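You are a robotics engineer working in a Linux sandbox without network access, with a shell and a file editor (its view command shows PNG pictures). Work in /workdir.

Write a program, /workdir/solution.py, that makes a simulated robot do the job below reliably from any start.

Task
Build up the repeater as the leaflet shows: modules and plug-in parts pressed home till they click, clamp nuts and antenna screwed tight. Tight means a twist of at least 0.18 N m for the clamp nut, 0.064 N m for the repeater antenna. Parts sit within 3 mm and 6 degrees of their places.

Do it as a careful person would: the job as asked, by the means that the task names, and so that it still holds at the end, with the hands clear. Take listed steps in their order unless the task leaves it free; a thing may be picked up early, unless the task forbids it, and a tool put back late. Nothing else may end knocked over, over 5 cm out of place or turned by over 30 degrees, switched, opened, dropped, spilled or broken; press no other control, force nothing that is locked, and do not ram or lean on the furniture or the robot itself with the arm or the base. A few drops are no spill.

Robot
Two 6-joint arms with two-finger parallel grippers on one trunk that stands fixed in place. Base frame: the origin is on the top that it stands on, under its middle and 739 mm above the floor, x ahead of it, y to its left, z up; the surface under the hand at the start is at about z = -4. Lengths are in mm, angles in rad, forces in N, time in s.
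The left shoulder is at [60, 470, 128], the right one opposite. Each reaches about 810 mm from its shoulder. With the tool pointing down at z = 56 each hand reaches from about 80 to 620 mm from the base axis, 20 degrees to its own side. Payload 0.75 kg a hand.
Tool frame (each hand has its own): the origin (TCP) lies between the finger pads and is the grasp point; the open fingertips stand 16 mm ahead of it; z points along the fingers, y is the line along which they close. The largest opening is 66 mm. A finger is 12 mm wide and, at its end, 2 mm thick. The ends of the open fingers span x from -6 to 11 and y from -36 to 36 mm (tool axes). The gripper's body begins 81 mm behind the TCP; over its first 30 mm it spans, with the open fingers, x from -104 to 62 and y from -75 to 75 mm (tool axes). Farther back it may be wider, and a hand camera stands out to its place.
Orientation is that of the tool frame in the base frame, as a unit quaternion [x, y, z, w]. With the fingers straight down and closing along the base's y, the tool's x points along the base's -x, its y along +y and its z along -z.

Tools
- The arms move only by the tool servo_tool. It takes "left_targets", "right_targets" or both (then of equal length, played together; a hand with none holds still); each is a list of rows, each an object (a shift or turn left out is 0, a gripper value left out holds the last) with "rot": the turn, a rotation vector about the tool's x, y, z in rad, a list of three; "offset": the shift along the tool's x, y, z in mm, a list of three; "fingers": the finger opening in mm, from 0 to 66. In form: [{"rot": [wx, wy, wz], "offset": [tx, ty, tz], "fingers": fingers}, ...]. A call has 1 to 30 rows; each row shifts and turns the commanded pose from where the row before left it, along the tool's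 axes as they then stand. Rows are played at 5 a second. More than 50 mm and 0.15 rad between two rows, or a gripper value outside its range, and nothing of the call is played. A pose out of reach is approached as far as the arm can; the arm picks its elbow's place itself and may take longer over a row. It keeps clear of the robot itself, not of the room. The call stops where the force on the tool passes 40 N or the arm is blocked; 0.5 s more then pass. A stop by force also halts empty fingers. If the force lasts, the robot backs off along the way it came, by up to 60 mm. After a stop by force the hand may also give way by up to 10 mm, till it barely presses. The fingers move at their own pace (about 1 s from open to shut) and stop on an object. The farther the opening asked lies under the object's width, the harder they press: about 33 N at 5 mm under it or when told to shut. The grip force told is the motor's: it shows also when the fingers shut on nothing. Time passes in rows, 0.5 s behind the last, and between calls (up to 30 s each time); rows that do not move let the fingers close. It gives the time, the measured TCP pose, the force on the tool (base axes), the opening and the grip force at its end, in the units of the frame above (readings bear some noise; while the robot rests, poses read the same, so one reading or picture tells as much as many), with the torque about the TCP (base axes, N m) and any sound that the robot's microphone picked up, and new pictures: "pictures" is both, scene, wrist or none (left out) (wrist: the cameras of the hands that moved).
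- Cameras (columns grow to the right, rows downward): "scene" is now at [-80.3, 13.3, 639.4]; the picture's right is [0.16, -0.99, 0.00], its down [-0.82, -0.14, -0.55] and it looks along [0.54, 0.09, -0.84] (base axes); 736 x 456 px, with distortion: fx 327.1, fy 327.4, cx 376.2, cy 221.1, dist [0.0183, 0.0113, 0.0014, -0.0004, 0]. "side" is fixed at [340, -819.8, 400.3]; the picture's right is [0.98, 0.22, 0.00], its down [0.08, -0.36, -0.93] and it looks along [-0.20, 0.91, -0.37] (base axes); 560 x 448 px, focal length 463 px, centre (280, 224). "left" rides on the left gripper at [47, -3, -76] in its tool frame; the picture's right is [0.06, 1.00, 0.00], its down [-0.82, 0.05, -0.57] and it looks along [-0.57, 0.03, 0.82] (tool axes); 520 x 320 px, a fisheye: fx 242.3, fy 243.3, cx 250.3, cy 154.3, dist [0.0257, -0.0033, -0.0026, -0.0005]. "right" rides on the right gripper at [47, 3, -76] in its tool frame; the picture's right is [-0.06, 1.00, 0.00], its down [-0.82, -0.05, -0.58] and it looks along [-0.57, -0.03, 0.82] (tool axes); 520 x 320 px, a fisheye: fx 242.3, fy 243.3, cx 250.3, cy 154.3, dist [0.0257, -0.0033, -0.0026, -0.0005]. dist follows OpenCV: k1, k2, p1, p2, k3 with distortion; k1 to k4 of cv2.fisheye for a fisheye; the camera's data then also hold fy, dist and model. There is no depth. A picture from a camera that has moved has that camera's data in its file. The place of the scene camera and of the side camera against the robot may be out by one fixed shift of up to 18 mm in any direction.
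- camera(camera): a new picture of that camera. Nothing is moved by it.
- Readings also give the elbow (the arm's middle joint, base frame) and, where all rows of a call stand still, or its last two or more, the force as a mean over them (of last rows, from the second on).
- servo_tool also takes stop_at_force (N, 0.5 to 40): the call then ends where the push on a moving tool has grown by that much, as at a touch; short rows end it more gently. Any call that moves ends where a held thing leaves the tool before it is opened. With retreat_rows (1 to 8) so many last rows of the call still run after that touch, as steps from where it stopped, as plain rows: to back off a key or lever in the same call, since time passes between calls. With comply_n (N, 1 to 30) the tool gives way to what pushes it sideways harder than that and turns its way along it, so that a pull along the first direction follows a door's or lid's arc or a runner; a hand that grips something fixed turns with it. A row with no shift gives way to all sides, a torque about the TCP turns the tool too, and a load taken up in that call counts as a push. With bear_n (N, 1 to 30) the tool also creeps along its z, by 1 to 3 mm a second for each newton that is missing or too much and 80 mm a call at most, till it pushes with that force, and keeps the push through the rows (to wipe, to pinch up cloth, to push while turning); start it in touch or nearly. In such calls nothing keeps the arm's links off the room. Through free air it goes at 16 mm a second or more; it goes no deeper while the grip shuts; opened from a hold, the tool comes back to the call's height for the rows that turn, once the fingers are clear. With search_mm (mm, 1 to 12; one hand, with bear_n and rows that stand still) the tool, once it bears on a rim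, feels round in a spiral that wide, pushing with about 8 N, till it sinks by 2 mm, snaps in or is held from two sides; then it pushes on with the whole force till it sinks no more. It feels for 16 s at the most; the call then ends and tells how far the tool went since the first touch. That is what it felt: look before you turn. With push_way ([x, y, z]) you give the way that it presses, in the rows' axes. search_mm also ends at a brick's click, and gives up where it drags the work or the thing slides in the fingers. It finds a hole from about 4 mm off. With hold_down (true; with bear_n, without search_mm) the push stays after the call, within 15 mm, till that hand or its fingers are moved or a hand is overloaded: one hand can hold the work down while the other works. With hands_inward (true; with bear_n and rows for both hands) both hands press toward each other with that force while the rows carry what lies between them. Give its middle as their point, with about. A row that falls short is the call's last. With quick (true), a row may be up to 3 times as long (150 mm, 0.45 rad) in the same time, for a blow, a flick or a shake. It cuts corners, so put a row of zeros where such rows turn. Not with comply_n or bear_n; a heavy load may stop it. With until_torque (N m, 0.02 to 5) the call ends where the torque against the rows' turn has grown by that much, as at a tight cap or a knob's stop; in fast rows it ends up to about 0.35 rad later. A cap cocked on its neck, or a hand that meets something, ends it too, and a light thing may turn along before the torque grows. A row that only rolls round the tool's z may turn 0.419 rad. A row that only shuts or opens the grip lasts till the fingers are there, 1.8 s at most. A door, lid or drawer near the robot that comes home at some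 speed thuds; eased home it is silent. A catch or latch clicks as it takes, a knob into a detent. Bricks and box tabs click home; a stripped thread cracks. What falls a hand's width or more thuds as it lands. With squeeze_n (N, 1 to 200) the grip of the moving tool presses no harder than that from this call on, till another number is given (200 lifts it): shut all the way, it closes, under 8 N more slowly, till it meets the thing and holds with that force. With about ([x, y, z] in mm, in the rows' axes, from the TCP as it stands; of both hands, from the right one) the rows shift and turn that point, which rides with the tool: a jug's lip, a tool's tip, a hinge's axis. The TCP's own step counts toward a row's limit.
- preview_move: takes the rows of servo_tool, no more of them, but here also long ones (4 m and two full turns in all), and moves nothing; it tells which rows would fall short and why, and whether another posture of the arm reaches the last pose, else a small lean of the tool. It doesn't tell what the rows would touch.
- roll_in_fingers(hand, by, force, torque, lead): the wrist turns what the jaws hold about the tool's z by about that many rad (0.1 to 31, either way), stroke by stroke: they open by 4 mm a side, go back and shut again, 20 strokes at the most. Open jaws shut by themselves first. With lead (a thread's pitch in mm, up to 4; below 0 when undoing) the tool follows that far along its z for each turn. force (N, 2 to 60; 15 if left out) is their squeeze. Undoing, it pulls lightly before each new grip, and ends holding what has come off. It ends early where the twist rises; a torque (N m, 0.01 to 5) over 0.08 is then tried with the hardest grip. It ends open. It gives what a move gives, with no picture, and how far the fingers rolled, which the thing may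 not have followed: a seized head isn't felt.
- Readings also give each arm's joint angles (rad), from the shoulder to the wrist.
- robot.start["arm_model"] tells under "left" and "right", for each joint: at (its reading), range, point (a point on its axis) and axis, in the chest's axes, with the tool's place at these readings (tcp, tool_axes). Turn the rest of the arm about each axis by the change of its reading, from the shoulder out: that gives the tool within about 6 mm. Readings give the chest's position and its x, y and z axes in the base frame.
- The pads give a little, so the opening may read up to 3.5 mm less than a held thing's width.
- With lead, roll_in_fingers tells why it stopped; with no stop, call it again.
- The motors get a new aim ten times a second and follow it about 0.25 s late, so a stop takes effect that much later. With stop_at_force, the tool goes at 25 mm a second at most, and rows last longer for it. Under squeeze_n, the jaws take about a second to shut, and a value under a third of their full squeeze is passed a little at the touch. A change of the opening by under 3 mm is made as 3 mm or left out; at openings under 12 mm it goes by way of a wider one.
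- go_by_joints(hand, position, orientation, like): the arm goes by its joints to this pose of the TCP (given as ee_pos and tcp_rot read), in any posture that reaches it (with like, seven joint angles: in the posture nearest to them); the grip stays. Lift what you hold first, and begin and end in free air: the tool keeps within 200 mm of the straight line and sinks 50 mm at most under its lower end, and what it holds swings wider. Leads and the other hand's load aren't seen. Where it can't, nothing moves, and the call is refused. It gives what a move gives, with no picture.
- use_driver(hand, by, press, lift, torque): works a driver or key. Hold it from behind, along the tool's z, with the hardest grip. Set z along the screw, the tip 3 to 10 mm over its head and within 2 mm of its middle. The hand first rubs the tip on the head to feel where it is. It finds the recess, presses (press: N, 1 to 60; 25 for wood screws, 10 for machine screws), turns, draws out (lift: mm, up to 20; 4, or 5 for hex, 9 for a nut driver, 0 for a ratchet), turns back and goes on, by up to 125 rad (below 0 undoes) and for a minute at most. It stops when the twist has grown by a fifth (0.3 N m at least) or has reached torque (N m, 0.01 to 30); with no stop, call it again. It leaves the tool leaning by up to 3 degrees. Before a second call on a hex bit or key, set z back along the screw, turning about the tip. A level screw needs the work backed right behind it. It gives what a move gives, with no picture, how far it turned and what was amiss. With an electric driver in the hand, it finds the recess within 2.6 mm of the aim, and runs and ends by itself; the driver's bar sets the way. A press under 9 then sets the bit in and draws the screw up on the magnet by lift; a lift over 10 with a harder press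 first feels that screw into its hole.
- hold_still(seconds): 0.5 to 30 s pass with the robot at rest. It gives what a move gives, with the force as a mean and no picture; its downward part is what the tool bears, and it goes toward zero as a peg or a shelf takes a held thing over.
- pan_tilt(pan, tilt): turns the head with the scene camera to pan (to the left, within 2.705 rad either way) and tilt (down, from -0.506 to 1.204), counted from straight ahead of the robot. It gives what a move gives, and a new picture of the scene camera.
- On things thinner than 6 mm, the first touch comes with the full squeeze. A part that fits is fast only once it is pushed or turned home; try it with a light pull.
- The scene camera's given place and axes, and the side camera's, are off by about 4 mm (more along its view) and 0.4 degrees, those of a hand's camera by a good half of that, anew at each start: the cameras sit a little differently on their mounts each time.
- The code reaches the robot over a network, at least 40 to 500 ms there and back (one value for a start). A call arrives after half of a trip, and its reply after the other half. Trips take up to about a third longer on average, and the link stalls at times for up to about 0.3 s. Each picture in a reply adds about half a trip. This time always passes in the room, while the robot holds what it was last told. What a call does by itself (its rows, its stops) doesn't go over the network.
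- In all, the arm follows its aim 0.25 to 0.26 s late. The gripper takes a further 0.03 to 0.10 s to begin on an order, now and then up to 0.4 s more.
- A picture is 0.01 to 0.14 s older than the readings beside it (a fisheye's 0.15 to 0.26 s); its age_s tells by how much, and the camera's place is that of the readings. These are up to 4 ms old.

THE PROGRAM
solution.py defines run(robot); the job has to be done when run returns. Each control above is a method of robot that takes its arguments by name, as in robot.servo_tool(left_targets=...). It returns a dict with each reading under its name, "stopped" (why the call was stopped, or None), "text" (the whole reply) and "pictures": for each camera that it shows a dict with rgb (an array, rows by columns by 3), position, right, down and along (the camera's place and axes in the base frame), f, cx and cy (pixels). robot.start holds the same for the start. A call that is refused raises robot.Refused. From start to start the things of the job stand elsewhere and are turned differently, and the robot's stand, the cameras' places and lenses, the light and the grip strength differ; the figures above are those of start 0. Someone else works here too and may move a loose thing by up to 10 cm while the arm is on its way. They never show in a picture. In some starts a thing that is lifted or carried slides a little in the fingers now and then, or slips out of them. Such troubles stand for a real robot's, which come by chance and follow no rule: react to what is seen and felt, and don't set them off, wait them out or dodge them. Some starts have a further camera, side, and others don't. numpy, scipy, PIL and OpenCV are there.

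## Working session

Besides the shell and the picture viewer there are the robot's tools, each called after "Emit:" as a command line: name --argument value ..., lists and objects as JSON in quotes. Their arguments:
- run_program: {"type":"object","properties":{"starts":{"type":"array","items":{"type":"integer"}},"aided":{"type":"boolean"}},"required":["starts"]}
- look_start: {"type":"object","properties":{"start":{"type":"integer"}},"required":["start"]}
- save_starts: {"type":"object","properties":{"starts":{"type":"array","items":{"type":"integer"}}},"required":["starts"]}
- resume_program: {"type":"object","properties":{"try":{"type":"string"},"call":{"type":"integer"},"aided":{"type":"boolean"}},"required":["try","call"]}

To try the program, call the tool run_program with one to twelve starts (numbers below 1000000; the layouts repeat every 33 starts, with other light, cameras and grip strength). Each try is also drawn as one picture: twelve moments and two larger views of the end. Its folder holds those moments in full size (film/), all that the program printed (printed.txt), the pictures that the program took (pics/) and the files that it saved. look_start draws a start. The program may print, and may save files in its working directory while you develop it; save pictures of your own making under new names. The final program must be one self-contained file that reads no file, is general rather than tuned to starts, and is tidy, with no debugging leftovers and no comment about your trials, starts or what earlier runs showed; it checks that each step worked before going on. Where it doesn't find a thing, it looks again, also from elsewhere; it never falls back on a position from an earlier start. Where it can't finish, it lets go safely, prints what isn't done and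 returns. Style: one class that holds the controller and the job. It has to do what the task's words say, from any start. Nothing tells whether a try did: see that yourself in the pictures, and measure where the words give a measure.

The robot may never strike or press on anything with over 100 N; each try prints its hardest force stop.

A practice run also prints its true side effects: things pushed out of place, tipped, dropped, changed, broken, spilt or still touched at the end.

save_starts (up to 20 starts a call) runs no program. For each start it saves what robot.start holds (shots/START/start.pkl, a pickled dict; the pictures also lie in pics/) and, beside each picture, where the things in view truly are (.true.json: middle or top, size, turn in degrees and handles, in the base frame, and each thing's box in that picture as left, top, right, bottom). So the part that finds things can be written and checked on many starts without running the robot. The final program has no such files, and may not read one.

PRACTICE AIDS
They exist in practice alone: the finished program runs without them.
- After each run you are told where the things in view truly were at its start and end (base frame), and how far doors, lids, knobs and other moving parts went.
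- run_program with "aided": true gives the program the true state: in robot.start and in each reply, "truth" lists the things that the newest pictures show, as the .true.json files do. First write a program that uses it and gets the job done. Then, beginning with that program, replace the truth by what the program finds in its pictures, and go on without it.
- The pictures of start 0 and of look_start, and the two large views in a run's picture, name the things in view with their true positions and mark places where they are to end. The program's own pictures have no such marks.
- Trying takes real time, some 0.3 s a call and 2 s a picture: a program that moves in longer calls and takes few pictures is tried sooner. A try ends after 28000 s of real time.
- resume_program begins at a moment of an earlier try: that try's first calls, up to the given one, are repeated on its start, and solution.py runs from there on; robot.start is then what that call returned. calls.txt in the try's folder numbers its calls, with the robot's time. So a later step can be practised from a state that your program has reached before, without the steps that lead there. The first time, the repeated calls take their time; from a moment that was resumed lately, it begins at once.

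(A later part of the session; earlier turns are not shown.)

```bash
cd /workdir && cat src/p7_plan.py src/p5b_find.py
```

```text
    # ------------------------------------------------------------ planning

    def grasp_costs(self, part, poses, usable, gape):
        """By pose, hand and grasp: how awkward it is to hold the part there; infinite where it can't be."""
        grasps, bodies = part.grasps, self.bodies(part)
        costs = np.full((len(poses), len(HANDS), len(usable)), np.inf)
        pairs = np.argwhere(usable & (poses[:, 2, :3] @ grasps.poses[:, :3, 2].T < -0.3))
        for batch in np.array_split(pairs, len(pairs) // 1500 + 1):
            for side, hand in enumerate(HANDS):
                tools = poses[batch[:, 0]] @ grasps.poses[batch[:, 1]]
                joints = joints_for(hand, np.array([tools, tools @ shift(z=-STANDOFF), shift(z=part.lift) @ tools]))
                slack = np.where(abs(joints - joints[0]).max((0, 2)) < 0.7, joint_room(joints).min(0), -1)
                some = np.flatnonzero(slack > 0)
                _, fore, tool = arm_frames(hand, joints[:2, some])
                room = clearance(np.concatenate([balls_at(tool, HAND_BALLS), balls_at(fore, FOREARM_BALLS)], 2), bodies).min(0)
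                some, room = some[room > 3], room[room > 3]
                widths, gaps = grasps.widths[batch[some, 1]], np.zeros(len(some))
                for width in np.unique(widths):
                    opening, alike = min(width + gape, OPEN), some[widths == width]
                    balls = np.vstack([finger_balls(opening)]
                                      + [finger_balls(opening)[::3] - (0, 0, back, 0) for back in (20, STANDOFF)])
                    gaps[widths == width] = np.minimum(clearance(balls_at(tools[alike], balls), bodies, 4.0),
                                                       self.own_room(hand, joints[:, alike], opening).min(0))
                cost = (0.06 * np.maximum(15 - room, 0) + 0.25 * (4 - gaps) + 4 * np.maximum(0.25 - slack[some], 0)
                        + (1 + tools[some, 2, 2]) + 12 * stretch(joints[:, some]).max(0))
                costs[batch[some, 0], side, batch[some, 1]] = np.where(gaps > 0.3, cost, np.inf)
        return costs

    def free_spots(self, part):
        """Points on the table, well apart, with room for the part and the fingers."""
        x, y = np.meshgrid(np.arange(-360, 481, 20), np.arange(-260, 141, 20))
        feet = place(self.bench(), np.c_[x.ravel(), y.ravel(), 0 * x.ravel()])
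        balls = np.c_[feet + 5 * EZ, np.full(len(feet), min(norm(part.size[[0, 2]]) / 2, 45))]
        room = clearance(balls[:, None], self.bodies(part)[1:], 70.0)
        reach = np.array([abs(norm(feet - shoulder) - 440) for shoulder in SHOULDERS.values()])
        merit = np.where(room > 18, room - 0.2 * reach.min(0) - 0.05 * reach.max(0), -np.inf)
        spots = []
        while len(spots) < 14 and np.isfinite(merit.max()):
            spots.append(feet[merit.argmax()])
            merit[norm(feet - spots[-1]) < 75] = -np.inf
        return spots

    def stops_for(self, part, rests):
        """Poses in which the part can be set down on the table in one of these ways."""
        stops = np.array([shift(*spot) @ turn("z", yaw * DEG) @ rest
                          for spot in self.free_spots(part) for yaw in range(0, 360, 30) for rest in rests]).reshape(-1, 4, 4)
        return stops[clearance(balls_at(stops, part.balls), self.bodies(part)[1:]) > 15]

    def plan(self, part, aside=False):
        """The first move of the easiest way to the part's seat: a hand, a grasp and where to set it down, if at all.

        With aside the way has to lead over the table. None if there is no way.
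        """
        grasps = part.grasps
        starts, seats = part.pose @ part.twins, self.chassis() @ part.seat @ part.twins
        first = self.grasp_costs(part, starts, np.ones(len(grasps.costs), bool), PICK_GAPE)
        if not np.isfinite(first).any():
            return None
        last = self.grasp_costs(part, shift(z=part.proud) @ seats, grasps.final, SEAT_GAPE)
        take, seat = first.min(0) + grasps.costs, last.min(0) + grasps.views
        onward, stops = seat, None
        for breadth in (30, 150):
            if (take + onward).min() < (5 + 2 * REGRASP if breadth > 30 else 5 * (not aside)):
                break
            usable = np.zeros(len(grasps.costs), bool)
            for costs in (*take, *(seat + grasps.costs)):
                ranked = np.argsort(costs)[:np.isfinite(costs).sum()]
                usable[ranked[:breadth // 2]] = usable[ranked[::len(ranked) // breadth + 1]] = True
            usable[grasps.costs == 0] |= breadth > 30
            stops = self.stops_for(part, part.rests)
            middle = self.grasp_costs(part, stops, usable, PICK_GAPE)
            for _ in range(3):
                via = middle + (middle + grasps.costs + onward).min((1, 2), keepdims=True) + REGRASP
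                onward = np.minimum(seat, via.min(0, initial=np.inf))
        total = take + (via.min(0, initial=np.inf) if aside else onward)
        if not np.isfinite(total.min()):
            return None
        side, grasp = np.unravel_index(total.argmin(), total.shape)
        part.pose = starts[first[:, side, grasp].argmin()]
        direct = onward[side, grasp] == seat[side, grasp] and not aside
        return Record(hand=HANDS[side], index=grasp, grasp=grasps.poses[grasp], width=grasps.widths[grasp], cost=total.min(),
                      twin=part.twins[last[:, side, grasp].argmin() * direct],
                      stop=None if direct else stops[via[:, side, grasp].argmin()])

    def plan_touch(self, part, pose, point, way=0 * EX):
        """A hand and a tool pose that put the shut fingertips on a point of the part's top, and can go on by a way."""
        yaw, lean = (a.ravel() * DEG for a in np.meshgrid(range(0, 360, 15), range(-60, 61, 6)))
        poses = shift(*point) @ shift(z=4.85 * abs(np.sin(lean))) @ turn("z", heading(pose[:2, 0]) + yaw)
        poses = poses @ turn("y", np.pi + lean) @ shift(*-FINGER_TIP)
        others, costs = self.bodies(part), []
        for hand in HANDS:
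            joints = joints_for(hand, np.array([poses, shift(*way) @ poses, shift(z=30) @ poses, shift(*way + 30 * EZ) @ poses]))
            slack = np.where(abs(joints - joints[0]).max((0, 2)) < 1, joint_room(joints).min(0), -1)
            room = np.minimum(self.room_at(hand, joints[0], 0, others + [(part.model, shift(z=-3) @ pose)]),
                              self.room_at(hand, joints[1], 0, others))
            cost = (3 * abs(lean) + 6 * np.maximum(0.3 - slack, 0) + np.maximum(2.5 - room, 0) + 0.6 * (hand != self.busy)
                    + 0.1 * abs(joints[0] - self.joints(hand)).sum(1) + 12 * stretch(joints[:2]).max(0))
            costs.append(np.where((slack > 0) & (room > 0), cost, np.inf))
        side, best = np.unravel_index(np.argmin(costs), (len(HANDS), len(poses)))
        return Record(hand=HANDS[side], pose=poses[best], way=way) if np.isfinite(costs[side][best]) else None

    def plan_drag(self, part):
        """A touch that drags the part along a free, straight way to where more grasps reach it."""
        yaws, lengths = np.arange(0, 360, 20) * DEG + heading(self.bench()[:2, 0]), np.arange(0, 121, 5)
        ways = lengths[:, None, None] * turn("z", yaws)[:, :3, 0]
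        poses = shift(*np.moveaxis(ways, -1, 0)) @ part.pose
        room = clearance(balls_at(shift(z=4) @ poses, part.balls), self.bodies(part), 1.0)
        ends = (np.minimum.accumulate(room) > room[0] - 1.5) & (lengths[:, None] % 30 == 0) & (lengths[:, None] > 0)
        ends[ends] = [not unsound(part, pose, self.hiders(part)) for pose in poses[ends]]
        costs = self.grasp_costs(part, (poses[ends][:, None] @ part.twins).reshape(-1, 4, 4), part.grasps.costs < 0.4, PICK_GAPE)
        counts = np.isfinite(costs).sum((1, 2)).reshape(-1, len(part.twins)).sum(1)
        spare = clearance(balls_at(poses[ends], part.balls), self.bodies(part)[1:], 40.0)
        longest = part.pose[:3, part.size.argmax()] * part.size.max()
        for way in ways[ends][np.argsort(norm(ways[ends]) / 300 - spare / 100 - counts / counts.max(initial=1))][:8]:
            for point in on_top(place(part.pose, part.middle) + np.outer((0, -0.25, 0.25), longest), [(part.model, part.pose)]):
                touch = self.plan_touch(part, part.pose, point, way) if np.isfinite(point[2]) else None
                if touch:
                    return touch
        raise RuntimeError("the fingers can't get at it")


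RESTING, LEANING = np.array([3, 3, 0.9, 0.01, 0.01, 0.08]), np.array([3, 3, 5, 0.2, 0.2, 0.1])
GRID = 4.0


def glance(view, shape, pose, reach, hiders=(), plane=(EX, EY)):
    """Slides a model in a plane by up to the reach; gives the best agreement with the picture, and its pose."""
    line = outline(sight_of(view, shape, pose, hiders=hiders))
    if len(line.pixels) < 8:
        return 0.0, pose
    pitch = 2.0 / np.median(norm(line.flow[:, 0, :3]))
    steps = np.arange(-int(reach / pitch), int(reach / pitch) + 1) * pitch
    slides = np.stack(np.meshgrid(steps, steps), -1).reshape(-1, 2) @ plane
    skip = 1 + len(line.pixels) // 90
    scores = agreement(view, line, np.tensordot(slides @ view.pose[:3, :3], line.flow[::skip, :, :3], (1, 2)), skip)
    return scores.max() / (line.weights.sum() + 3) * line.unhidden ** 0.5, shift(*slides[scores.argmax()]) @ pose


def markings(views, part, pose, hiders):
    """How well the painted and the bare spots bear out a module's front and its top, each from -1 to 1."""
    points, normals = place(pose, part.spots[:, :3]), part.spots[:, 3:6] @ pose[:3, :3].T
    votes, counts, bare, axes = 0, 1, chroma((100, 96, 88)), abs(part.spots[:, 4:6])
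    for view in views:
        pixels, eye = pixels_of(view, points), view.pose[:3, 3]
        seen = (dot(unit(eye - points), normals) > 0.25) & lookup(view.clear, pixels) & unhidden(eye, points, hiders)
        strength = ((chroma(sample(view.rgb, pixels[None])[0]) - bare) / (chroma(PAINTS[part.paint]) - bare)).real
        votes += seen * np.clip((strength - 0.23) / 0.14, -1, 1) * part.spots[:, 6] @ axes
        counts += seen @ axes
    return votes / counts


def plainness(views, part, pose):
    """How well the ends of a nut or knob bear out a pose, from -1 to 1: the top is plain, the underside is not."""
    nutlike, votes = part.kind == "nut", [0.0]
    radii, levels, limit = (np.arange(4.8, 10.6, 0.4), (4, 14), 0.05) if nutlike else (np.arange(-6, 7, 3), (0, 17), 0.65)
    spokes = np.outer(np.exp(np.arange(32) * np.pi / 16 * 1j), radii)
    for view in views:
        facing = unit(place(inverse(pose), view.pose[:3, 3]) - part.middle)[2]
        points = place(pose, np.dstack([spokes.real, spokes.imag, np.full(spokes.shape, levels[int(facing > 0)])]))
        level = np.log(sample(view.rgb, pixels_of(view, points)).reshape(8, 4, -1, 3).mean((1, 3)) + 8)
        ripple = np.median((level[:, 4:] + level[:, :-4] - 2 * level[:, 2:-2]).max(1))
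        if abs(facing) > 0.55:
            votes.append(np.sign(facing) * np.clip(2 - 2 * ripple / limit, -1, 0.3 if nutlike and abs(facing) > 0.95 else 0.8))
    return max(votes, key=abs)


def credit(view, part, pose, hiders):
    """How far a fit is to be believed: less where the paint doesn't keep to its outline or much is hidden."""
    line = outline(sight_of(view, part.model, pose, hiders=hiders))
    own = np.isin(line.paints, [PAINT_NAMES.index(part.paint), PAINT_NAMES.index("any")])
    if not own.any():
        return 0.55 * line.unhidden
    inset = np.clip(2.5 * norm(line.flow[own, :1, :3]), 1.5, 4) * line.normals[own]
    found = chroma(sample(view.rgb, line.pixels[own] + np.array([-inset, inset])))
    if PAINTS[part.paint] is None:
        return min(1, 0.3 + np.mean(abs(found[0]) < 0.085)) * line.unhidden ** 0.6
    ratio = found / chroma(PAINTS[part.paint])
    within, beyond = np.mean((abs(np.angle(ratio)) < 0.2) & (abs(ratio) > [[0.35], [0.6]]) & (abs(ratio) < 1.45), 1)
    return min(1, 0.3 + 1.4 * within) * min(1, 1.1 - beyond) * line.unhidden ** 0.2


def refit(views, part, pose, spread, hiders=(), tries=2):
    """The part's pose near a guess; the spread is that of shifts of its middle and of turns about it."""
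    middle, back = pose @ shift(*part.middle), shift(*-part.middle)

    def sights_at(x):
        errors = shift(*np.r_[x[6:], 0, 0, 0].reshape(-1, 3).T)
        return [sight_of(view, part.model, nudged(middle, x) @ back, error @ view.pose, hiders)
                for view, error in zip(views, errors)]

    root = np.eye(3 + 3 * len(views))
    root[:6, :6] = np.diag(spread) if np.ndim(spread) == 1 else spread
    result = fit(sights_at, root, tries)
    result.pose = nudged(middle, result.x) @ back
    return result


def best_of(views, part, poses, reach, spread, hiders=(), plane=(EX, EY), unlikely=lambda pose: 0):
    """Fits from the few poses that look likeliest at a glance at the last view."""
    guesses = sorted((glance(views[-1], part.model, pose, reach, hiders, plane) for pose in poses),
                     key=lambda guess: unlikely(guess[1]) - guess[0])
    return [refit(views, part, pose, spread, hiders, 0) for _, pose in guesses[:3 + len(poses) // 15]]


def unsound(part, pose, supports):
    """Whether the part can't rest so: it reaches into the bench, or nothing is near under its middle or both its ends."""
    skin, middle = place(pose, part.balls[:, :3]), place(pose, part.middle)
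    under, lowest = np.r_[middle + (skin - middle) * 0.9, [middle]], skin[:, 2].min()
    borne = lowest - on_top(under, supports)[:, 2] < 6 + BAR_REST * (part.kind == "bar")
    low, high = part.model.boxes[0]
    core = balls_at(pose, np.array(list(itertools.product(*zip(low + 3.5, high - 3.5), [0]))))
    sunk = any((shape is TABLE and lowest < frame[2, 3] - 3)
               or ((shape is CHASSIS or shape is TRAY) and clearance(core, [(shape, frame)]) < -1) for shape, frame in supports)
    return sunk or not (borne[-1] or (borne[:-1] & borne[-2::-1]).any())


def on_end(part, pose):
    return abs(pose[2, part.size.argmax()]) > 0.8


def propped(part, pose):
    """Poses in which the part leans on something with one of its four sides."""
    pivot = shift(*part.middle)
    poses = np.array([pose @ pivot @ turn("xyz"[axis], angle) @ inverse(pivot)
                      for axis in np.argsort(abs(pose[2, :3]))[:2] for angle in (-0.55, 0.55)])
    levels = place(np.r_[[pose], poses], part.balls[:, :3])[..., 2].min(1)
    return shift(z=0.8 * (levels[0] - levels[1:])) @ poses


def recognise(views, part, feet, reach, hiders=(), guesses=()):
    """The likeliest way for the part to rest near one of some points on its supports, or near a guess.

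    The result's belief tells how well the pictures bear it out, and sure whether they tell its ends apart.
    """
    flips, poses = {"module": "xyz", "nut": "x", "knob": "x"}.get(part.kind, ""), []
    step = np.clip(0.045 * norm(views[-1].pose[:3, 3] - feet[0]) / part.size.max(), 0.05, 0.3)
    for foot, rest in itertools.product(feet, part.rests[::1 + (part.kind in ("module", "knob"))] + part.stands):
        turns = max(len(part.twins) if abs(rest[2, 2]) > 0.9 else 1, 2 if flips else 1)
        poses += list(shift(*foot) @ turn("z", np.arange(0, 6.28 / turns, step)) @ rest)

    def unlikely(pose):
        return 0.15 * (part.holder is None and max(pose[2, :3] @ rest[2, :3] for rest in part.rests) < 0.7)

    def merit(result):
        result.belief = result.share * max(credit(view, part, result.pose, hiders) for view in views)
        result.belief *= 0.5 if unsound(part, result.pose, hiders) else 1
        return result.belief * result.sought.sum() / (result.sought.sum() + 4) - unlikely(result.pose)

    def ends(result):
        if part.kind == "module":
            return markings(views, part, result.pose, hiders)
        return np.full(2, plainness(views, part, result.pose))

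    best = max(best_of(views, part, poses, reach, RESTING, hiders, unlikely=unlikely), key=merit)
    best = max(best, *(refit(views, part, pose, RESTING, hiders) for pose in (*guesses, best.pose)), key=merit)
    if 0.4 * (not guesses) < best.belief < 0.8:
        poses = [*guesses, best.pose, *(propped(part, best.pose) if guesses else ())]
        leaning = max((refit(views, part, pose, LEANING, hiders, 3) for pose in poses), key=merit)
        best = leaning if leaning.belief > best.belief + 0.12 else best
    if flips:
        pivot = shift(z=min(part.middle[2], 30))
        results = [best] + [refit(views, part, best.pose @ pivot @ turn(axis, np.pi) @ inverse(pivot), RESTING, hiders, 1)
                            for axis in flips]
        best = max(results, key=lambda result: merit(result) + 0.15 * ends(result).sum())
    best.sure = ((not flips or ends(best).min() > 0.45)
                 and (len(views) > 1 or not (unlikely(best.pose) or on_end(part, best.pose))))
    return best


def on_top(points, supports):
    """The points, raised or lowered to the highest of the (model, pose) supports at each."""
    level = np.full(points.shape[:-1], -np.inf)
    for shape, pose in supports:
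        own, flat = place(inverse(pose), points), np.argsort(abs(pose[2, :3]))[:2]
        for box in shape.boxes:
            over = ((own[..., flat] > box[0, flat]) & (own[..., flat] < box[1, flat])).all(-1)
            level[over] = np.maximum(level[over], place(pose, box)[:, 2].max())
    return np.concatenate([points[..., :2], level[..., None]], -1)


def lies_on(upper, lower):
    """Whether one part lies higher than another and reaches over it."""
    def overlaps(part, other):
        core = place(part.pose, part.middle + 0.75 * (part.balls[:, :3] - part.middle))
        return np.isfinite(on_top(core, [(other.model, other.pose)])[:, 2]).any()

    return (place(upper.pose, upper.middle)[2] > place(lower.pose, lower.middle)[2] + 2
            and (overlaps(upper, lower) or overlaps(lower, upper)))


def drape(view, ground, hiders):
    """The view's colours on a grid of points, and how much each of them counts."""
    points = place(inverse(view.pose), ground)
    pixels = project(view, points)
    seen = lookup(view.clear, pixels) & (points[..., 2] > 0)
    seen[seen] = unhidden(view.pose[:3, 3], ground[seen], hiders)
    steepness = (view.pose[2, 3] - ground[..., 2]) / norm(points)
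    return sample(view.rgb, pixels), np.float32(seen * np.maximum(steepness - 0.3, 0) * (300 / norm(points)) ** 2)


def paint_map(drapes, ground, paint):
    """How much each point of the grid stands out in the paint from its surroundings at the same height."""
    total, tiers = 0, np.rint(ground[..., 2] - ground[..., 2].min())
    gain = np.where((tiers == TRAY_AT[2]) & (paint == "light"), 4, 1)
    plain = PAINTS[paint] is None or paint in ("beige", "brown")
    for colours, weights in drapes:
        level = np.float32(likeness(colours, paint))
        for tier, limit in itertools.product(np.unique(tiers), (np.inf, 1, 0.5) if plain else ()):
            some = np.float32((tiers == tier) & (weights > 0) & (abs(level) < limit))
            level -= (tiers == tier) * cv2.blur(level * some, (31, 31)) / (cv2.blur(some, (31, 31)) + 1e-4)
        greyness = np.clip(1.8 - 14 * abs(chroma(colours)), 0, 1) if PAINTS[paint] is None else 1
        total += weights * greyness * np.clip(gain * level, 0, 1.5)
    return total / (sum(weights for _, weights in drapes) + 0.01)


def blobs(image, part, count):
    """The cells of a paint map in which the part's footprint stands out most; longer streaks don't count."""
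    width, length = np.sort(part.size)[1:] / 2 / GRID
    x, y = np.mgrid[(slice(-int(length) - 4, int(length) + 5),) * 2]
    yaws = np.arange(0, np.pi, min(0.2, 0.6 * width / length))[:, None, None]
    along, across = abs(x * np.cos(yaws) + y * np.sin(yaws)), abs(y * np.cos(yaws) - x * np.sin(yaws))
    image = image - np.max([cv2.morphologyEx(image, cv2.MORPH_OPEN, np.uint8(line))
                            for line in (along < length + 3.5) & (across < 0.5)], 0)
    score = np.zeros_like(image)
    for out in np.maximum(along - length, across - width):
        inner, ring = out < 0, (out > 1) & (out < 4)
        score = np.maximum(score, cv2.filter2D(image, -1, inner / inner.sum() - 0.8 * ring / ring.sum()))
    peaks = np.argwhere((score == ndimage.maximum_filter(score, int(width + length) + 1)) & (score > 0.06))
    return peaks[np.argsort(-score[tuple(peaks.T)])[:count]]


def find_grip(view, part, tool, grips, expected):
    """How a part sits in the fingers, and whether it has left the grips that it had so far."""
    def merit(result):
        return result.found.sum() / (result.sought.sum() + 8)

    spread = np.kron(np.eye(2), tool[:3, :3]) * [1.5, 0.6, 1.5, 0.012, 0.02, 0.012]
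    stays, grip = max(((refit([view], part, tool @ grip, spread), grip) for grip in grips),
                      key=lambda pair: merit(pair[0]) - 0.004 * pair[0].strain ** 2)
    if stays.share > expected - 0.08 and stays.strain < 2.5:
        return stays, False
    x, z, angle = (a.ravel() for a in np.meshgrid(range(-18, 19, 6), range(-12, 25, 6), np.arange(-24, 25, 8) * DEG))
    pivot = tool @ shift(*PAD)
    poses = pivot @ shift(x, 0, z) @ turn("y", angle) @ shift(*-PAD) @ grip
    poses = poses[(abs(place(inverse(poses), pivot[:3, 3]) - part.middle) < part.size / 2 + 7).all(1)]

    def unlikely(pose):
        step = step_of(inverse(pivot) @ pose @ inverse(grip) @ shift(*PAD))
        return 0.004 * norm(step[:3]) + (1.2 if part.kind == "knob" else 0.4) * norm(step[3:])

    loose = spread * [2, 1, 2, 1, 2.5, 1]
    slid = best_of([view], part, poses, 3.5, loose, plane=tool[:3, :3:2].T, unlikely=unlikely)
    best = max(stays, *slid, key=lambda result: merit(result) - unlikely(result.pose) + 0.03 * (result is stays))
    if part.kind in FLAT_PLUGS:
        reverse = refit([view], part, best.pose @ shift(z=part.top) @ turn("y", np.pi), loose)
        best = reverse if merit(reverse) > merit(best) + 0.15 else best
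    return best, True


def plumbed(view, part, pose, known):
    """The pose, moved along the line of sight to where the part is if it has at most slid down from a known pose."""
    middle = place(pose, part.middle)
    sight, step = unit(middle - view.pose[:3, 3]), place(known, part.middle) - middle
    weighed = sight * (1, 1, 2 if norm(np.cross(sight, step)) < 2.2 else 0.03)
    return shift(*sight * (weighed @ step) / (weighed @ sight)) @ pose
```

```bash
cd /workdir && cat src/p3_vision.py; cat dev/sum.py dev/lg.sh
```

```text
# ---------------------------------------------------------------- pictures

PAINTS = {
    "red": (128, 42, 36), "blue": (45, 67, 124), "green": (42, 87, 47), "yellow": (176, 142, 33),
    "orange": (174, 80, 36), "purple": (79, 49, 112), "teal": (42, 113, 112), "pink": (185, 93, 120),
    "brown": (76, 50, 37), "beige": (182, 164, 123), "gold": (176, 150, 102),
    "light": None, "dark": None, "any": None,
}
PAINT_NAMES = list(PAINTS)


def make_view(picture):
    """A picture with its lens and the camera's pose as the robot reads it."""
    left, _, right = np.linalg.svd(np.stack([picture[k] for k in ("right", "down", "along")], 1))
    rgb, fisheye = np.asarray(picture["rgb"], np.float32), picture.get("model") == "fisheye"
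    v, u = np.indices(rgb.shape[:2])
    return balanced(Record(
        rgb=rgb, pose=pose_of(picture["position"], left @ right),
        focal=np.array([picture["f"], picture.get("fy", picture["f"])]), centre=np.array([picture["cx"], picture["cy"]]),
        dist=np.array(picture.get("dist", np.zeros(5)), float), fisheye=fisheye, slopes={}, leniency=0.3,
        clear=np.hypot(u - picture["cx"], v - picture["cy"]) * fisheye < 1.09 * picture["f"]))


def balanced(view):
    """Takes the colour cast out of a view, by the grey things on the bench."""
    pixels = np.argwhere(view.clear[::6, ::6])[:, ::-1] * 6
    colours = view.rgb[pixels[:, 1], pixels[:, 0]]
    colours = colours[(rays_of(view, pixels)[:, 2] < -0.5) & (abs(chroma(colours)) < 0.11)
                      & (colours.min(1) > 65) & (colours.max(1) < 250)]
    cast = np.median(colours / colours.mean(1, keepdims=True), 0) if len(colours) > 40 else 1
    view.rgb = cv2.GaussianBlur(view.rgb / cast, (0, 0), 0.7)
    return view


def project(view, points):
    """Pixels of points that are given in the camera's frame."""
    x, y, z = np.moveaxis(points, -1, 0)
    k = view.dist
    if view.fisheye:
        r = np.hypot(x, y) + 1e-9
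        angle = np.minimum(np.arctan2(r, z), 1.6)
        a2 = angle * angle
        gain = angle * (1 + a2 * (k[0] + a2 * (k[1] + a2 * (k[2] + a2 * k[3])))) / r
        u, v = x * gain, y * gain
    else:
        x, y = x / np.maximum(z, 1), y / np.maximum(z, 1)
        r2 = np.minimum(x * x + y * y, 3.5)
        gain = 1 + r2 * (k[0] + r2 * (k[1] + r2 * k[4]))
        u = x * gain + 2 * k[2] * x * y + k[3] * (r2 + 2 * x * x)
        v = y * gain + k[2] * (r2 + 2 * y * y) + 2 * k[3] * x * y
    return np.stack([u, v], -1) * view.focal + view.centre


def pixels_of(view, points):
    return project(view, place(inverse(view.pose), points))


def rays_of(view, pixels):
    """Directions in the base frame along which pixels look."""
    matrix = np.array([[view.focal[0], 0, view.centre[0]], [0, view.focal[1], view.centre[1]], [0, 0, 1]])
    undistort = cv2.fisheye.undistortPoints if view.fisheye else cv2.undistortPoints
    flat = undistort(np.asarray(pixels, float).reshape(-1, 1, 2), matrix, view.dist).reshape(-1, 2)
    return unit(np.c_[flat, np.ones(len(flat))] @ view.pose[:3, :3].T)


def on_level(view, pixels, height):
    rays = rays_of(view, pixels)
    return view.pose[:3, 3] + rays * (height - view.pose[2, 3]) / np.minimum(rays[:, 2:], -1e-3)


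def lookup(image, pixels):
    """Values of the nearest pixels; zero outside the image."""
    u, v = np.rint(pixels[..., 0]).astype(int), np.rint(pixels[..., 1]).astype(int)
    inside = (u >= 2) & (v >= 2) & (u < image.shape[1] - 2) & (v < image.shape[0] - 2)
    return image[v * inside, u * inside] * inside


def sample(image, pixels):
    return cv2.remap(image, pixels.astype(np.float32), None, cv2.INTER_LINEAR, borderMode=cv2.BORDER_REPLICATE)


def chroma(rgb):
    """Hue and saturation as a complex number that shading leaves alone."""
    r, g, b = np.moveaxis(np.asarray(rgb, np.float32), -1, 0)
    return (r - (g + b) / 2 + 0.866j * (g - b)) / (r + g + b + 25)


def likeness(rgb, paint):
    """Is about one higher on the paint than beside it."""
    if PAINTS[paint] is None:
        return np.log(rgb.mean(-1) + 12) * (-3 if paint == "dark" else 3)
    ratio = chroma(rgb) / chroma(PAINTS[paint])
    return np.clip(1.3 * (ratio.real - 2 * np.maximum(abs(ratio.imag) - 0.1, 0)), 0, 1.2)


# ---------------------------------------------------------------- models

def strokes(start, end, front, back, paint, radius=0.0, spacing=2.5):
    """Samples of an edge that shows while its front face is seen and its back face is not."""
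    start, end = np.array(start, float), np.array(end, float)
    length = np.linalg.norm(end - start)
    count = int(np.clip(round(length / spacing), 1, 16))
    points = start + np.outer((np.arange(count) + 0.8) / (count + 0.6), end - start)
    rest = np.r_[unit(end - start), front, back, radius, length / count, PAINT_NAMES.index(paint), 1]
    return np.c_[points, np.tile(rest, (count, 1))]


def model(*pieces):
    """Edges to fit, boxes that fill space and those that may screen the edges, of one or more pieces together."""
    edges = []
    for piece in pieces:
        others = [box for other in pieces if other is not piece and piece.boxes for box in other.boxes]
        points, others = piece.edges[:, None, :3], np.reshape(others, (-1, 2, 3))
        edges.append(piece.edges[~((points > others[:, 0] - 0.2) & (points < others[:, 1] + 0.2)).all(2).any(1)])
    boxes = [box for piece in pieces for box in piece.boxes]
    return Record(edges=np.vstack(edges), boxes=boxes, screens=boxes * (len(pieces) > 1),
                  radius=norm(np.abs(boxes).max(1)).max() + 2)


def weighted(piece, weight):
    """The piece, with edges that count more or less than others."""
    piece.edges[:, 15] = weight
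    return piece


def mark(corners, paint):
    """A flat patch; its corners run anticlockwise as it is seen."""
    corners = np.array(corners, float)
    normal = unit(np.cross(corners[1] - corners[0], corners[2] - corners[1]))
    return Record(boxes=[], edges=np.vstack(
        [strokes(a, b, normal, -normal, paint, spacing=2) for a, b in zip(corners, np.roll(corners, -1, 0))]))


def oblong(middle, width, height, paint, across=EX, up=EY):
    return mark([middle + i * width / 2 * across + j * height / 2 * up
                 for i, j in ((-1, -1), (1, -1), (1, 1), (-1, 1))], paint)


def disc(middle, diameter, paint, up=EY):
    count = int(np.clip(diameter * 1.5, 10, 24))
    angles = np.arange(count)[:, None] * 2 * np.pi / count
    return mark(middle + diameter / 2 / np.cos(np.pi / count) * (np.cos(angles) * EX + np.sin(angles) * up), paint)


def solid(low, high):
    return Record(edges=np.zeros((0, 16)), boxes=[np.array([low, high], float)])


def block(width, depth, foot, top, paint, rounding=0.0, x=0.0, y=0.0):
    """A box with rounded edges."""
    middle, half = np.array([x, y, (foot + top) / 2]), np.array([width, depth, top - foot]) / 2
    edges = []
    for front, back in itertools.permutations([EX, EY, EZ, -EX, -EY, -EZ], 2):
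        along = np.cross(front, back)
        if along.any():
            centre, reach = middle + (front + back) * (half - rounding), along * (half - rounding)
            edges.append(strokes(centre - reach, centre + reach, front, back, paint, rounding))
    return Record(edges=np.vstack(edges), boxes=[np.array([middle - half, middle + half])])


def rod(diameters, levels, paint, x=0.0, y=0.0):
    """An upright round body with these diameters at these levels."""
    diameters, centres = np.broadcast_to(diameters, len(levels)), np.array([(x, y, z) for z in levels], float)
    edges = [np.vstack([strokes(*centres[ends], 0 * EX, 0 * EX, paint, spacing=2) for ends in ([0, -1], [-1, 0])])]
    edges[0][:, 12] = np.interp(edges[0][:, 2], levels, diameters) / 2
    for end, facing in ((-1, 1), (0, -1)):
        near = disc(centres[end], diameters[end], paint, facing * EY).edges
        near[:, 9:12] = unit(near[:, :3] - centres[end])
        far = np.c_[near[:, :3], -near[:, 3:6], near[:, 9:12], near[:, 6:9], near[:, 12:]]
        edges += [near, far]
    halves = np.outer(diameters[1:] + diameters[:-1], EX + EY) / 4
    return Record(edges=np.vstack(edges), boxes=list(np.stack([centres[:-1] - halves, centres[1:] + halves], 1)[::-1]))


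def hidden(eye, points, boxes, margin, inside):
    """Which points have a box, grown by the margin, between them and the eye, or else lie inside one if that counts."""
    way = 1 / (eye - points + 1e-9).T
    result = np.zeros(len(points), bool)
    for low, high in boxes:
        near, far = (low - margin - points).T * way, (high + margin - points).T * way
        enter, leave = np.maximum.reduce(list(np.minimum(near, far))), np.minimum.reduce(list(np.maximum(near, far)))
        result |= (enter < leave) & ((leave if inside else enter) > 0) & (enter < 1)
    return result


def unhidden(eye, points, hiders):
    """Which points the eye sees past the (model, pose) hiders."""
    seen = np.ones(len(points), bool)
    if not len(points):
        return seen
    middle = points.mean(0)
    way, breadth = eye - middle, norm(points - middle).max()
    for shape, pose in hiders:
        offset = pose[:3, 3] - middle
        if norm(offset - way * np.clip(offset @ way / (way @ way), 0, 1)) < breadth + shape.radius:
            into = inverse(pose)
            seen &= ~hidden(place(into, eye), place(into, points), shape.boxes, 1.0, True)
    return seen


def outline(sight):
    """The edge samples of a model that a view shows, and how they move with the model."""
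    view, edges = sight.view, sight.model.edges
    pose = inverse(sight.camera) @ sight.pose
    eye = inverse(pose)[:3, 3]
    gaze = unit(edges[:, :3] - eye)
    front, back = dot(gaze, edges[:, 6:9]), dot(gaze, edges[:, 9:12])
    flat = dot(edges[:, 6:9], edges[:, 9:12]) < -0.9
    shown = (front <= np.where(flat, -0.2, 0)) & (back >= 0)
    edges, gaze = edges[shown], gaze[shown]
    outward = unit(np.cross(gaze, edges[:, 3:6]))
    own = edges[:, :3] + outward * edges[:, 12:13]
    points = place(pose, own)
    pixels = project(view, points)
    keep = lookup(view.clear, pixels) & ~hidden(eye, own, sight.model.screens, 0.15, False)
    whole = edges[keep, 13].sum()
    keep[keep] = unhidden(sight.camera[:3, 3], place(sight.pose, own[keep]), sight.hiders)
    edges, points, pixels = edges[keep], points[keep], pixels[keep]
    flow = np.stack([project(view, points + 0.01 * axis) - pixels for axis in np.eye(3)], -1) / 0.01
    tangent = np.einsum("nij,nj->ni", flow, edges[:, 3:6] @ pose[:3, :3].T)
    flow = np.concatenate([flow, np.cross((points - pose[:3, 3])[:, None], flow)], -1)
    return Record(pixels=pixels, normals=unit(np.c_[-tangent[:, 1], tangent[:, 0]]), flow=flow,
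                  weights=np.minimum(norm(tangent) * edges[:, 13] / 4, 1) * edges[:, 15],
                  paints=edges[:, 14].astype(int), unhidden=edges[:, 13].sum() / (whole + 1e-9))


def find_edges(view, line, reach):
    """How far along its normal each sample's edge lies in the picture, and how clear it is."""
    span = int(np.ceil(reach.max())) + 4
    steps = np.arange(-span, span + 0.1, 0.5)
    colours = sample(view.rgb, line.pixels[:, None] + line.normals[:, None] * steps[:, None])
    fall = np.zeros(colours.shape[:2])
    for index in np.unique(line.paints):
        level = likeness(colours[line.paints == index], PAINT_NAMES[index])
        drop = level[:, :-6] - level[:, 6:]
        fall[line.paints == index, 3:-3] = abs(drop) if PAINT_NAMES[index] == "any" else drop
    change = norm(np.log((colours[:, :-6] + 12) / (colours[:, 6:] + 12)))
    fall[:, 3:-3] = np.maximum(fall[:, 3:-3], view.leniency * np.tanh(2.5 * change))
    peak = (fall >= np.roll(fall, 1, 1)) & (fall >= np.roll(fall, -1, 1)) & (abs(steps) <= reach[:, None])
    merit = np.where(peak, np.tanh(1.5 * fall) * np.exp(-0.7 * (steps / reach[:, None]) ** 2), 0)
    rows = np.arange(len(merit))
    best = np.clip(merit.argmax(1), 6, len(steps) - 7)
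    near = colours[rows[:, None], best[:, None] + np.arange(-6, 7)]
    level = dot(near, (near[:, 3] - near[:, 9])[:, None])
    slope = level[:, :-2] - level[:, 2:]
    top = slope[:, 2:-2].argmax(1) + 2
    before, at, after = (slope[rows, top + k] for k in (-1, 0, 1))
    fine = np.clip(0.5 * (before - after) / np.minimum(before - 2 * at + after, -1e-6), -1, 1)
    clarity = np.clip((fall[rows, best] - 0.12) / 0.35, 0, 1) * (merit[rows, best] > 0)
    return steps[best] + 0.5 * (top - 5 + fine), clarity


def edge_field(view, paint):
    """For each pixel the direction in which the paint ends nearby, as a complex number."""
    if paint not in view.slopes:
        level = cv2.GaussianBlur(likeness(view.rgb, paint).astype(np.float32), (0, 0), 1.3)
        slope = -(cv2.Sobel(level, -1, 1, 0) + 1j * cv2.Sobel(level, -1, 0, 1))
        view.slopes[paint] = (slope / np.hypot(abs(slope), 0.7) * view.clear).astype(np.complex64)
    return view.slopes[paint]


def agreement(view, line, shifts, skip):
    """How much of an outline lies on edges after each shift of its samples, of which some are skipped."""
    pixels, normals, weights, paints = (a[::skip] for a in (line.pixels, line.normals, line.weights, line.paints))
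    score, pixels = np.zeros(len(shifts)), pixels + shifts
    for index in np.unique(paints):
        some = paints == index
        slope = lookup(edge_field(view, PAINT_NAMES[index]), pixels[:, some]) * (normals[some] @ [1, -1j])
        along = abs(slope.real) if PAINT_NAMES[index] == "any" else slope.real
        score += np.maximum(along - abs(slope.imag), 0) @ weights[some] * skip
    return score


def rough_guesses(sights, lines, flows, count):
    """The likeliest parameters, from a grid along the directions that move the picture most."""
    flow = np.concatenate(flows)
    _, sizes, ways = np.linalg.svd(flow.reshape(-1, flow.shape[-1]) / np.sqrt(len(flow)), full_matrices=False)
    wide = min(int((sizes > 1.6).sum()), 4)
    if not wide:
        return [np.zeros(flow.shape[-1])]
    pitch = max(2.2, (np.prod(5 * sizes[:wide]) / 24000) ** (1 / wide))
    axes = [np.arange(-int(2.6 * size / pitch), int(2.6 * size / pitch) + 1) * pitch for size in sizes[:wide]]
    grid = np.stack(np.meshgrid(*axes), -1).reshape(-1, wide)
    grid = grid[np.linalg.norm(grid / sizes[:wide], axis=1) <= 2.9]
    trials = (grid / sizes[:wide]) @ ways[:wide]
    score, skip = np.zeros(len(trials)), 1 + len(flow) // 170
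    for sight, line, flow in zip(sights, lines, flows):
        score += agreement(sight.view, line, np.tensordot(trials, flow[::skip], (1, 2)), skip)
    score = score / (sum(line.weights.sum() for line in lines) + 1e-9) - 0.006 * dot(trials, trials)
    guesses, floor = [], 0.7 * score.max()
    while len(guesses) < count and (not guesses or score.max() > floor):
        best = score.argmax()
        guesses.append(trials[best])
        score[np.linalg.norm(grid - grid[best], axis=1) < 2.5 * pitch] = -np.inf
    return guesses


def sight_of(view, shape, pose, camera=None, hiders=()):
    """A model at a pose as a view should show it; hiders are (model, pose) pairs."""
    return Record(view=view, model=shape, pose=pose, camera=view.pose if camera is None else camera, hiders=hiders)


def fit(sights_at, spread, tries=3):
    """Finds the parameters for which the sights that sights_at() lists match their pictures.

    The spread tells how far the parameters may be from zero: one deviation for each, or a
    root of their covariance. The share in the result is the part of the edges that was found.
    """
    root = np.diag(spread) if np.ndim(spread) == 1 else np.asarray(spread)
    size = root.shape[1]

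    def relative(scaled):
        return [inverse(sight.camera) @ sight.pose for sight in sights_at(root @ scaled)]

    base = relative(np.zeros(size))
    moves = np.stack([[difference(a, b) * 1e3 for a, b in zip(relative(1e-3 * axis), base)]
                      for axis in np.eye(size)], -1)

    def settle(scaled):
        for reach in (6, 4, 3, 2.5, 2.5):
            tolerance = max(0.3 * reach, 0.8)
            stiffness, pull = np.zeros((size, size)), np.zeros(size)
            found, sought = [], []
            for sight, move in zip(sights_at(root @ scaled), moves):
                line = outline(sight)
                sought.append(line.weights.sum())
                if not len(line.pixels):
                    found.append(0.0)
                    continue
                gaps, clarity = find_edges(sight.view, line, np.full(len(line.pixels), reach))
                slopes = np.einsum("ni,nij->nj", line.normals, line.flow) @ move
                weights = line.weights * clarity / (1 + (gaps / tolerance) ** 2) ** (1 if reach > 3 else 2)
                weights = weights / (0.25 + 0.01 * weights.sum())
                stiffness += slopes.T @ (slopes * weights[:, None])
                pull += slopes.T @ (gaps * weights)
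                found.append((line.weights * clarity / (1 + (gaps / 1.2) ** 4)).sum())
            scaled = scaled + np.linalg.solve(stiffness + np.eye(size), pull - scaled)
        found, sought = np.array(found), np.array(sought)
        return Record(x=root @ scaled, cov=root @ np.linalg.inv(stiffness + np.eye(size)) @ root.T,
                      share=found.sum() / (sought.sum() + 1), shares=found / (sought + 1),
                      found=found, sought=sought, strain=np.linalg.norm(scaled))

    sights = sights_at(np.zeros(len(root)))
    lines = [outline(sight) for sight in sights]
    guesses = [np.zeros(size)]
    if tries and sum(len(line.pixels) for line in lines):
        guesses = rough_guesses(sights, lines, [line.flow @ move for line, move in zip(lines, moves)], tries)
    return max(map(settle, guesses), key=lambda result: result.share - 0.004 * result.strain ** 2)



def plan_of(view, frame, xs, ys):
    """The picture redrawn from above on the frame's xy plane, and where the view has that plane clear."""
    x, y = np.meshgrid(xs, ys)
    points = place(inverse(view.pose) @ frame, np.c_[x.ravel(), y.ravel(), 0 * x.ravel()]).reshape(*x.shape, 3)
    pixels = project(view, points)
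    return sample(view.rgb, pixels), lookup(view.clear, pixels) & (points[..., 2] > 0)


def cover(view, hulls, margin):
    """Marks the convex hulls of sets of points, in the camera's frame, as not clear."""
    covered = np.zeros(view.clear.shape, np.uint8)
    for points in hulls:
        cv2.fillConvexPoly(covered, cv2.convexHull(np.rint(project(view, points)).astype(np.int32)), 1)
    view.clear &= cv2.dilate(covered, cv2.getStructuringElement(cv2.MORPH_ELLIPSE, (2 * margin + 1,) * 2)) == 0
    view.slopes.clear()
# sum.py regex RUN... : per part summary
import sys,re
for run in sys.argv[2:]:
    cur=None
    for l in open(f'/workdir/runs/{run}/dbg.txt'):
        m=re.match(r'#(\d+) (\d+) (.*)',l)
        if not m:continue
        n,t,s=int(m[1]),int(m[2]),m[3].strip();nums=lambda:[float(x) for x in re.findall(r'-?\d+\.?\d*',s)]
        if s.startswith('BEGIN'):cur=[f'{run[9:]}#{n} {s[6:]}:'];t0=t;name=s[6:]
        elif cur is None:continue
        elif s.startswith('PLAN'):cur.append('P'+re.search(r' (l|r)(eft|ight) w',s)[1]+re.search(r'w\d+',s)[0]+re.search(r' -?\d+>-?\d+',s)[0])
        elif s.startswith('miss'):v=nums();cur.append(f'({v[0]:.1f},{v[1]:.1f} h{v[2]:.1f} f{v[8]:.0f})')
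        elif s.startswith('SLID'):v=nums();cur.append(f'SLID{sum(x*x for x in v[2:5])**.5:.0f}/{sum(x*x for x in v[5:8])**.5:.0f}')
        elif s.startswith(('press','push')):v=nums();cur.append(f'{"pH"[s[1]=="u"]}{v[0]:.0f}:{v[3]:.0f}')
        elif s.startswith(('CALL','NOPLAN','SEARCH')):cur.append(s.split()[s[0]=='C'])
        elif s.startswith('settle'):v=nums();cur.append(f'set{v[2]:.0f}')
        elif s.startswith('inspect'):cur.append(f'i{nums()[0]*100:.0f}')
        elif 'heard' in s:cur.append('<'+re.search(r'heard: *(\w+)',s)[1]+'>')
        elif s.startswith('MISHAP'):cur.append('!'+s[7:][-38:])
        elif s.startswith('stroke'):v=nums();cur.append(f's{v[1]:.2f}{"T" if "True" in s else "F"}'.replace('0.','.') if v[1] else '')
        elif s.startswith(('DONE','GAVE')):
            if re.search(sys.argv[1],name):print(' '.join(filter(None,cur)),f'{t-t0}s',s[:4]*(s[0]=='G'))
            cur=None
#!/bin/bash
# lg.sh RUN FROM TO [exclude-regex]
awk -F'[# ]' -v a=$2 -v b=$3 '$2>=a && $2<=b' /workdir/runs/$1/dbg.txt | grep -v -E "${4:-SNAP|register True}" | sed 's/  */ /g;s/\[ /[/g;s/ \]/]/g' | cut -c1-${W:-140}
```

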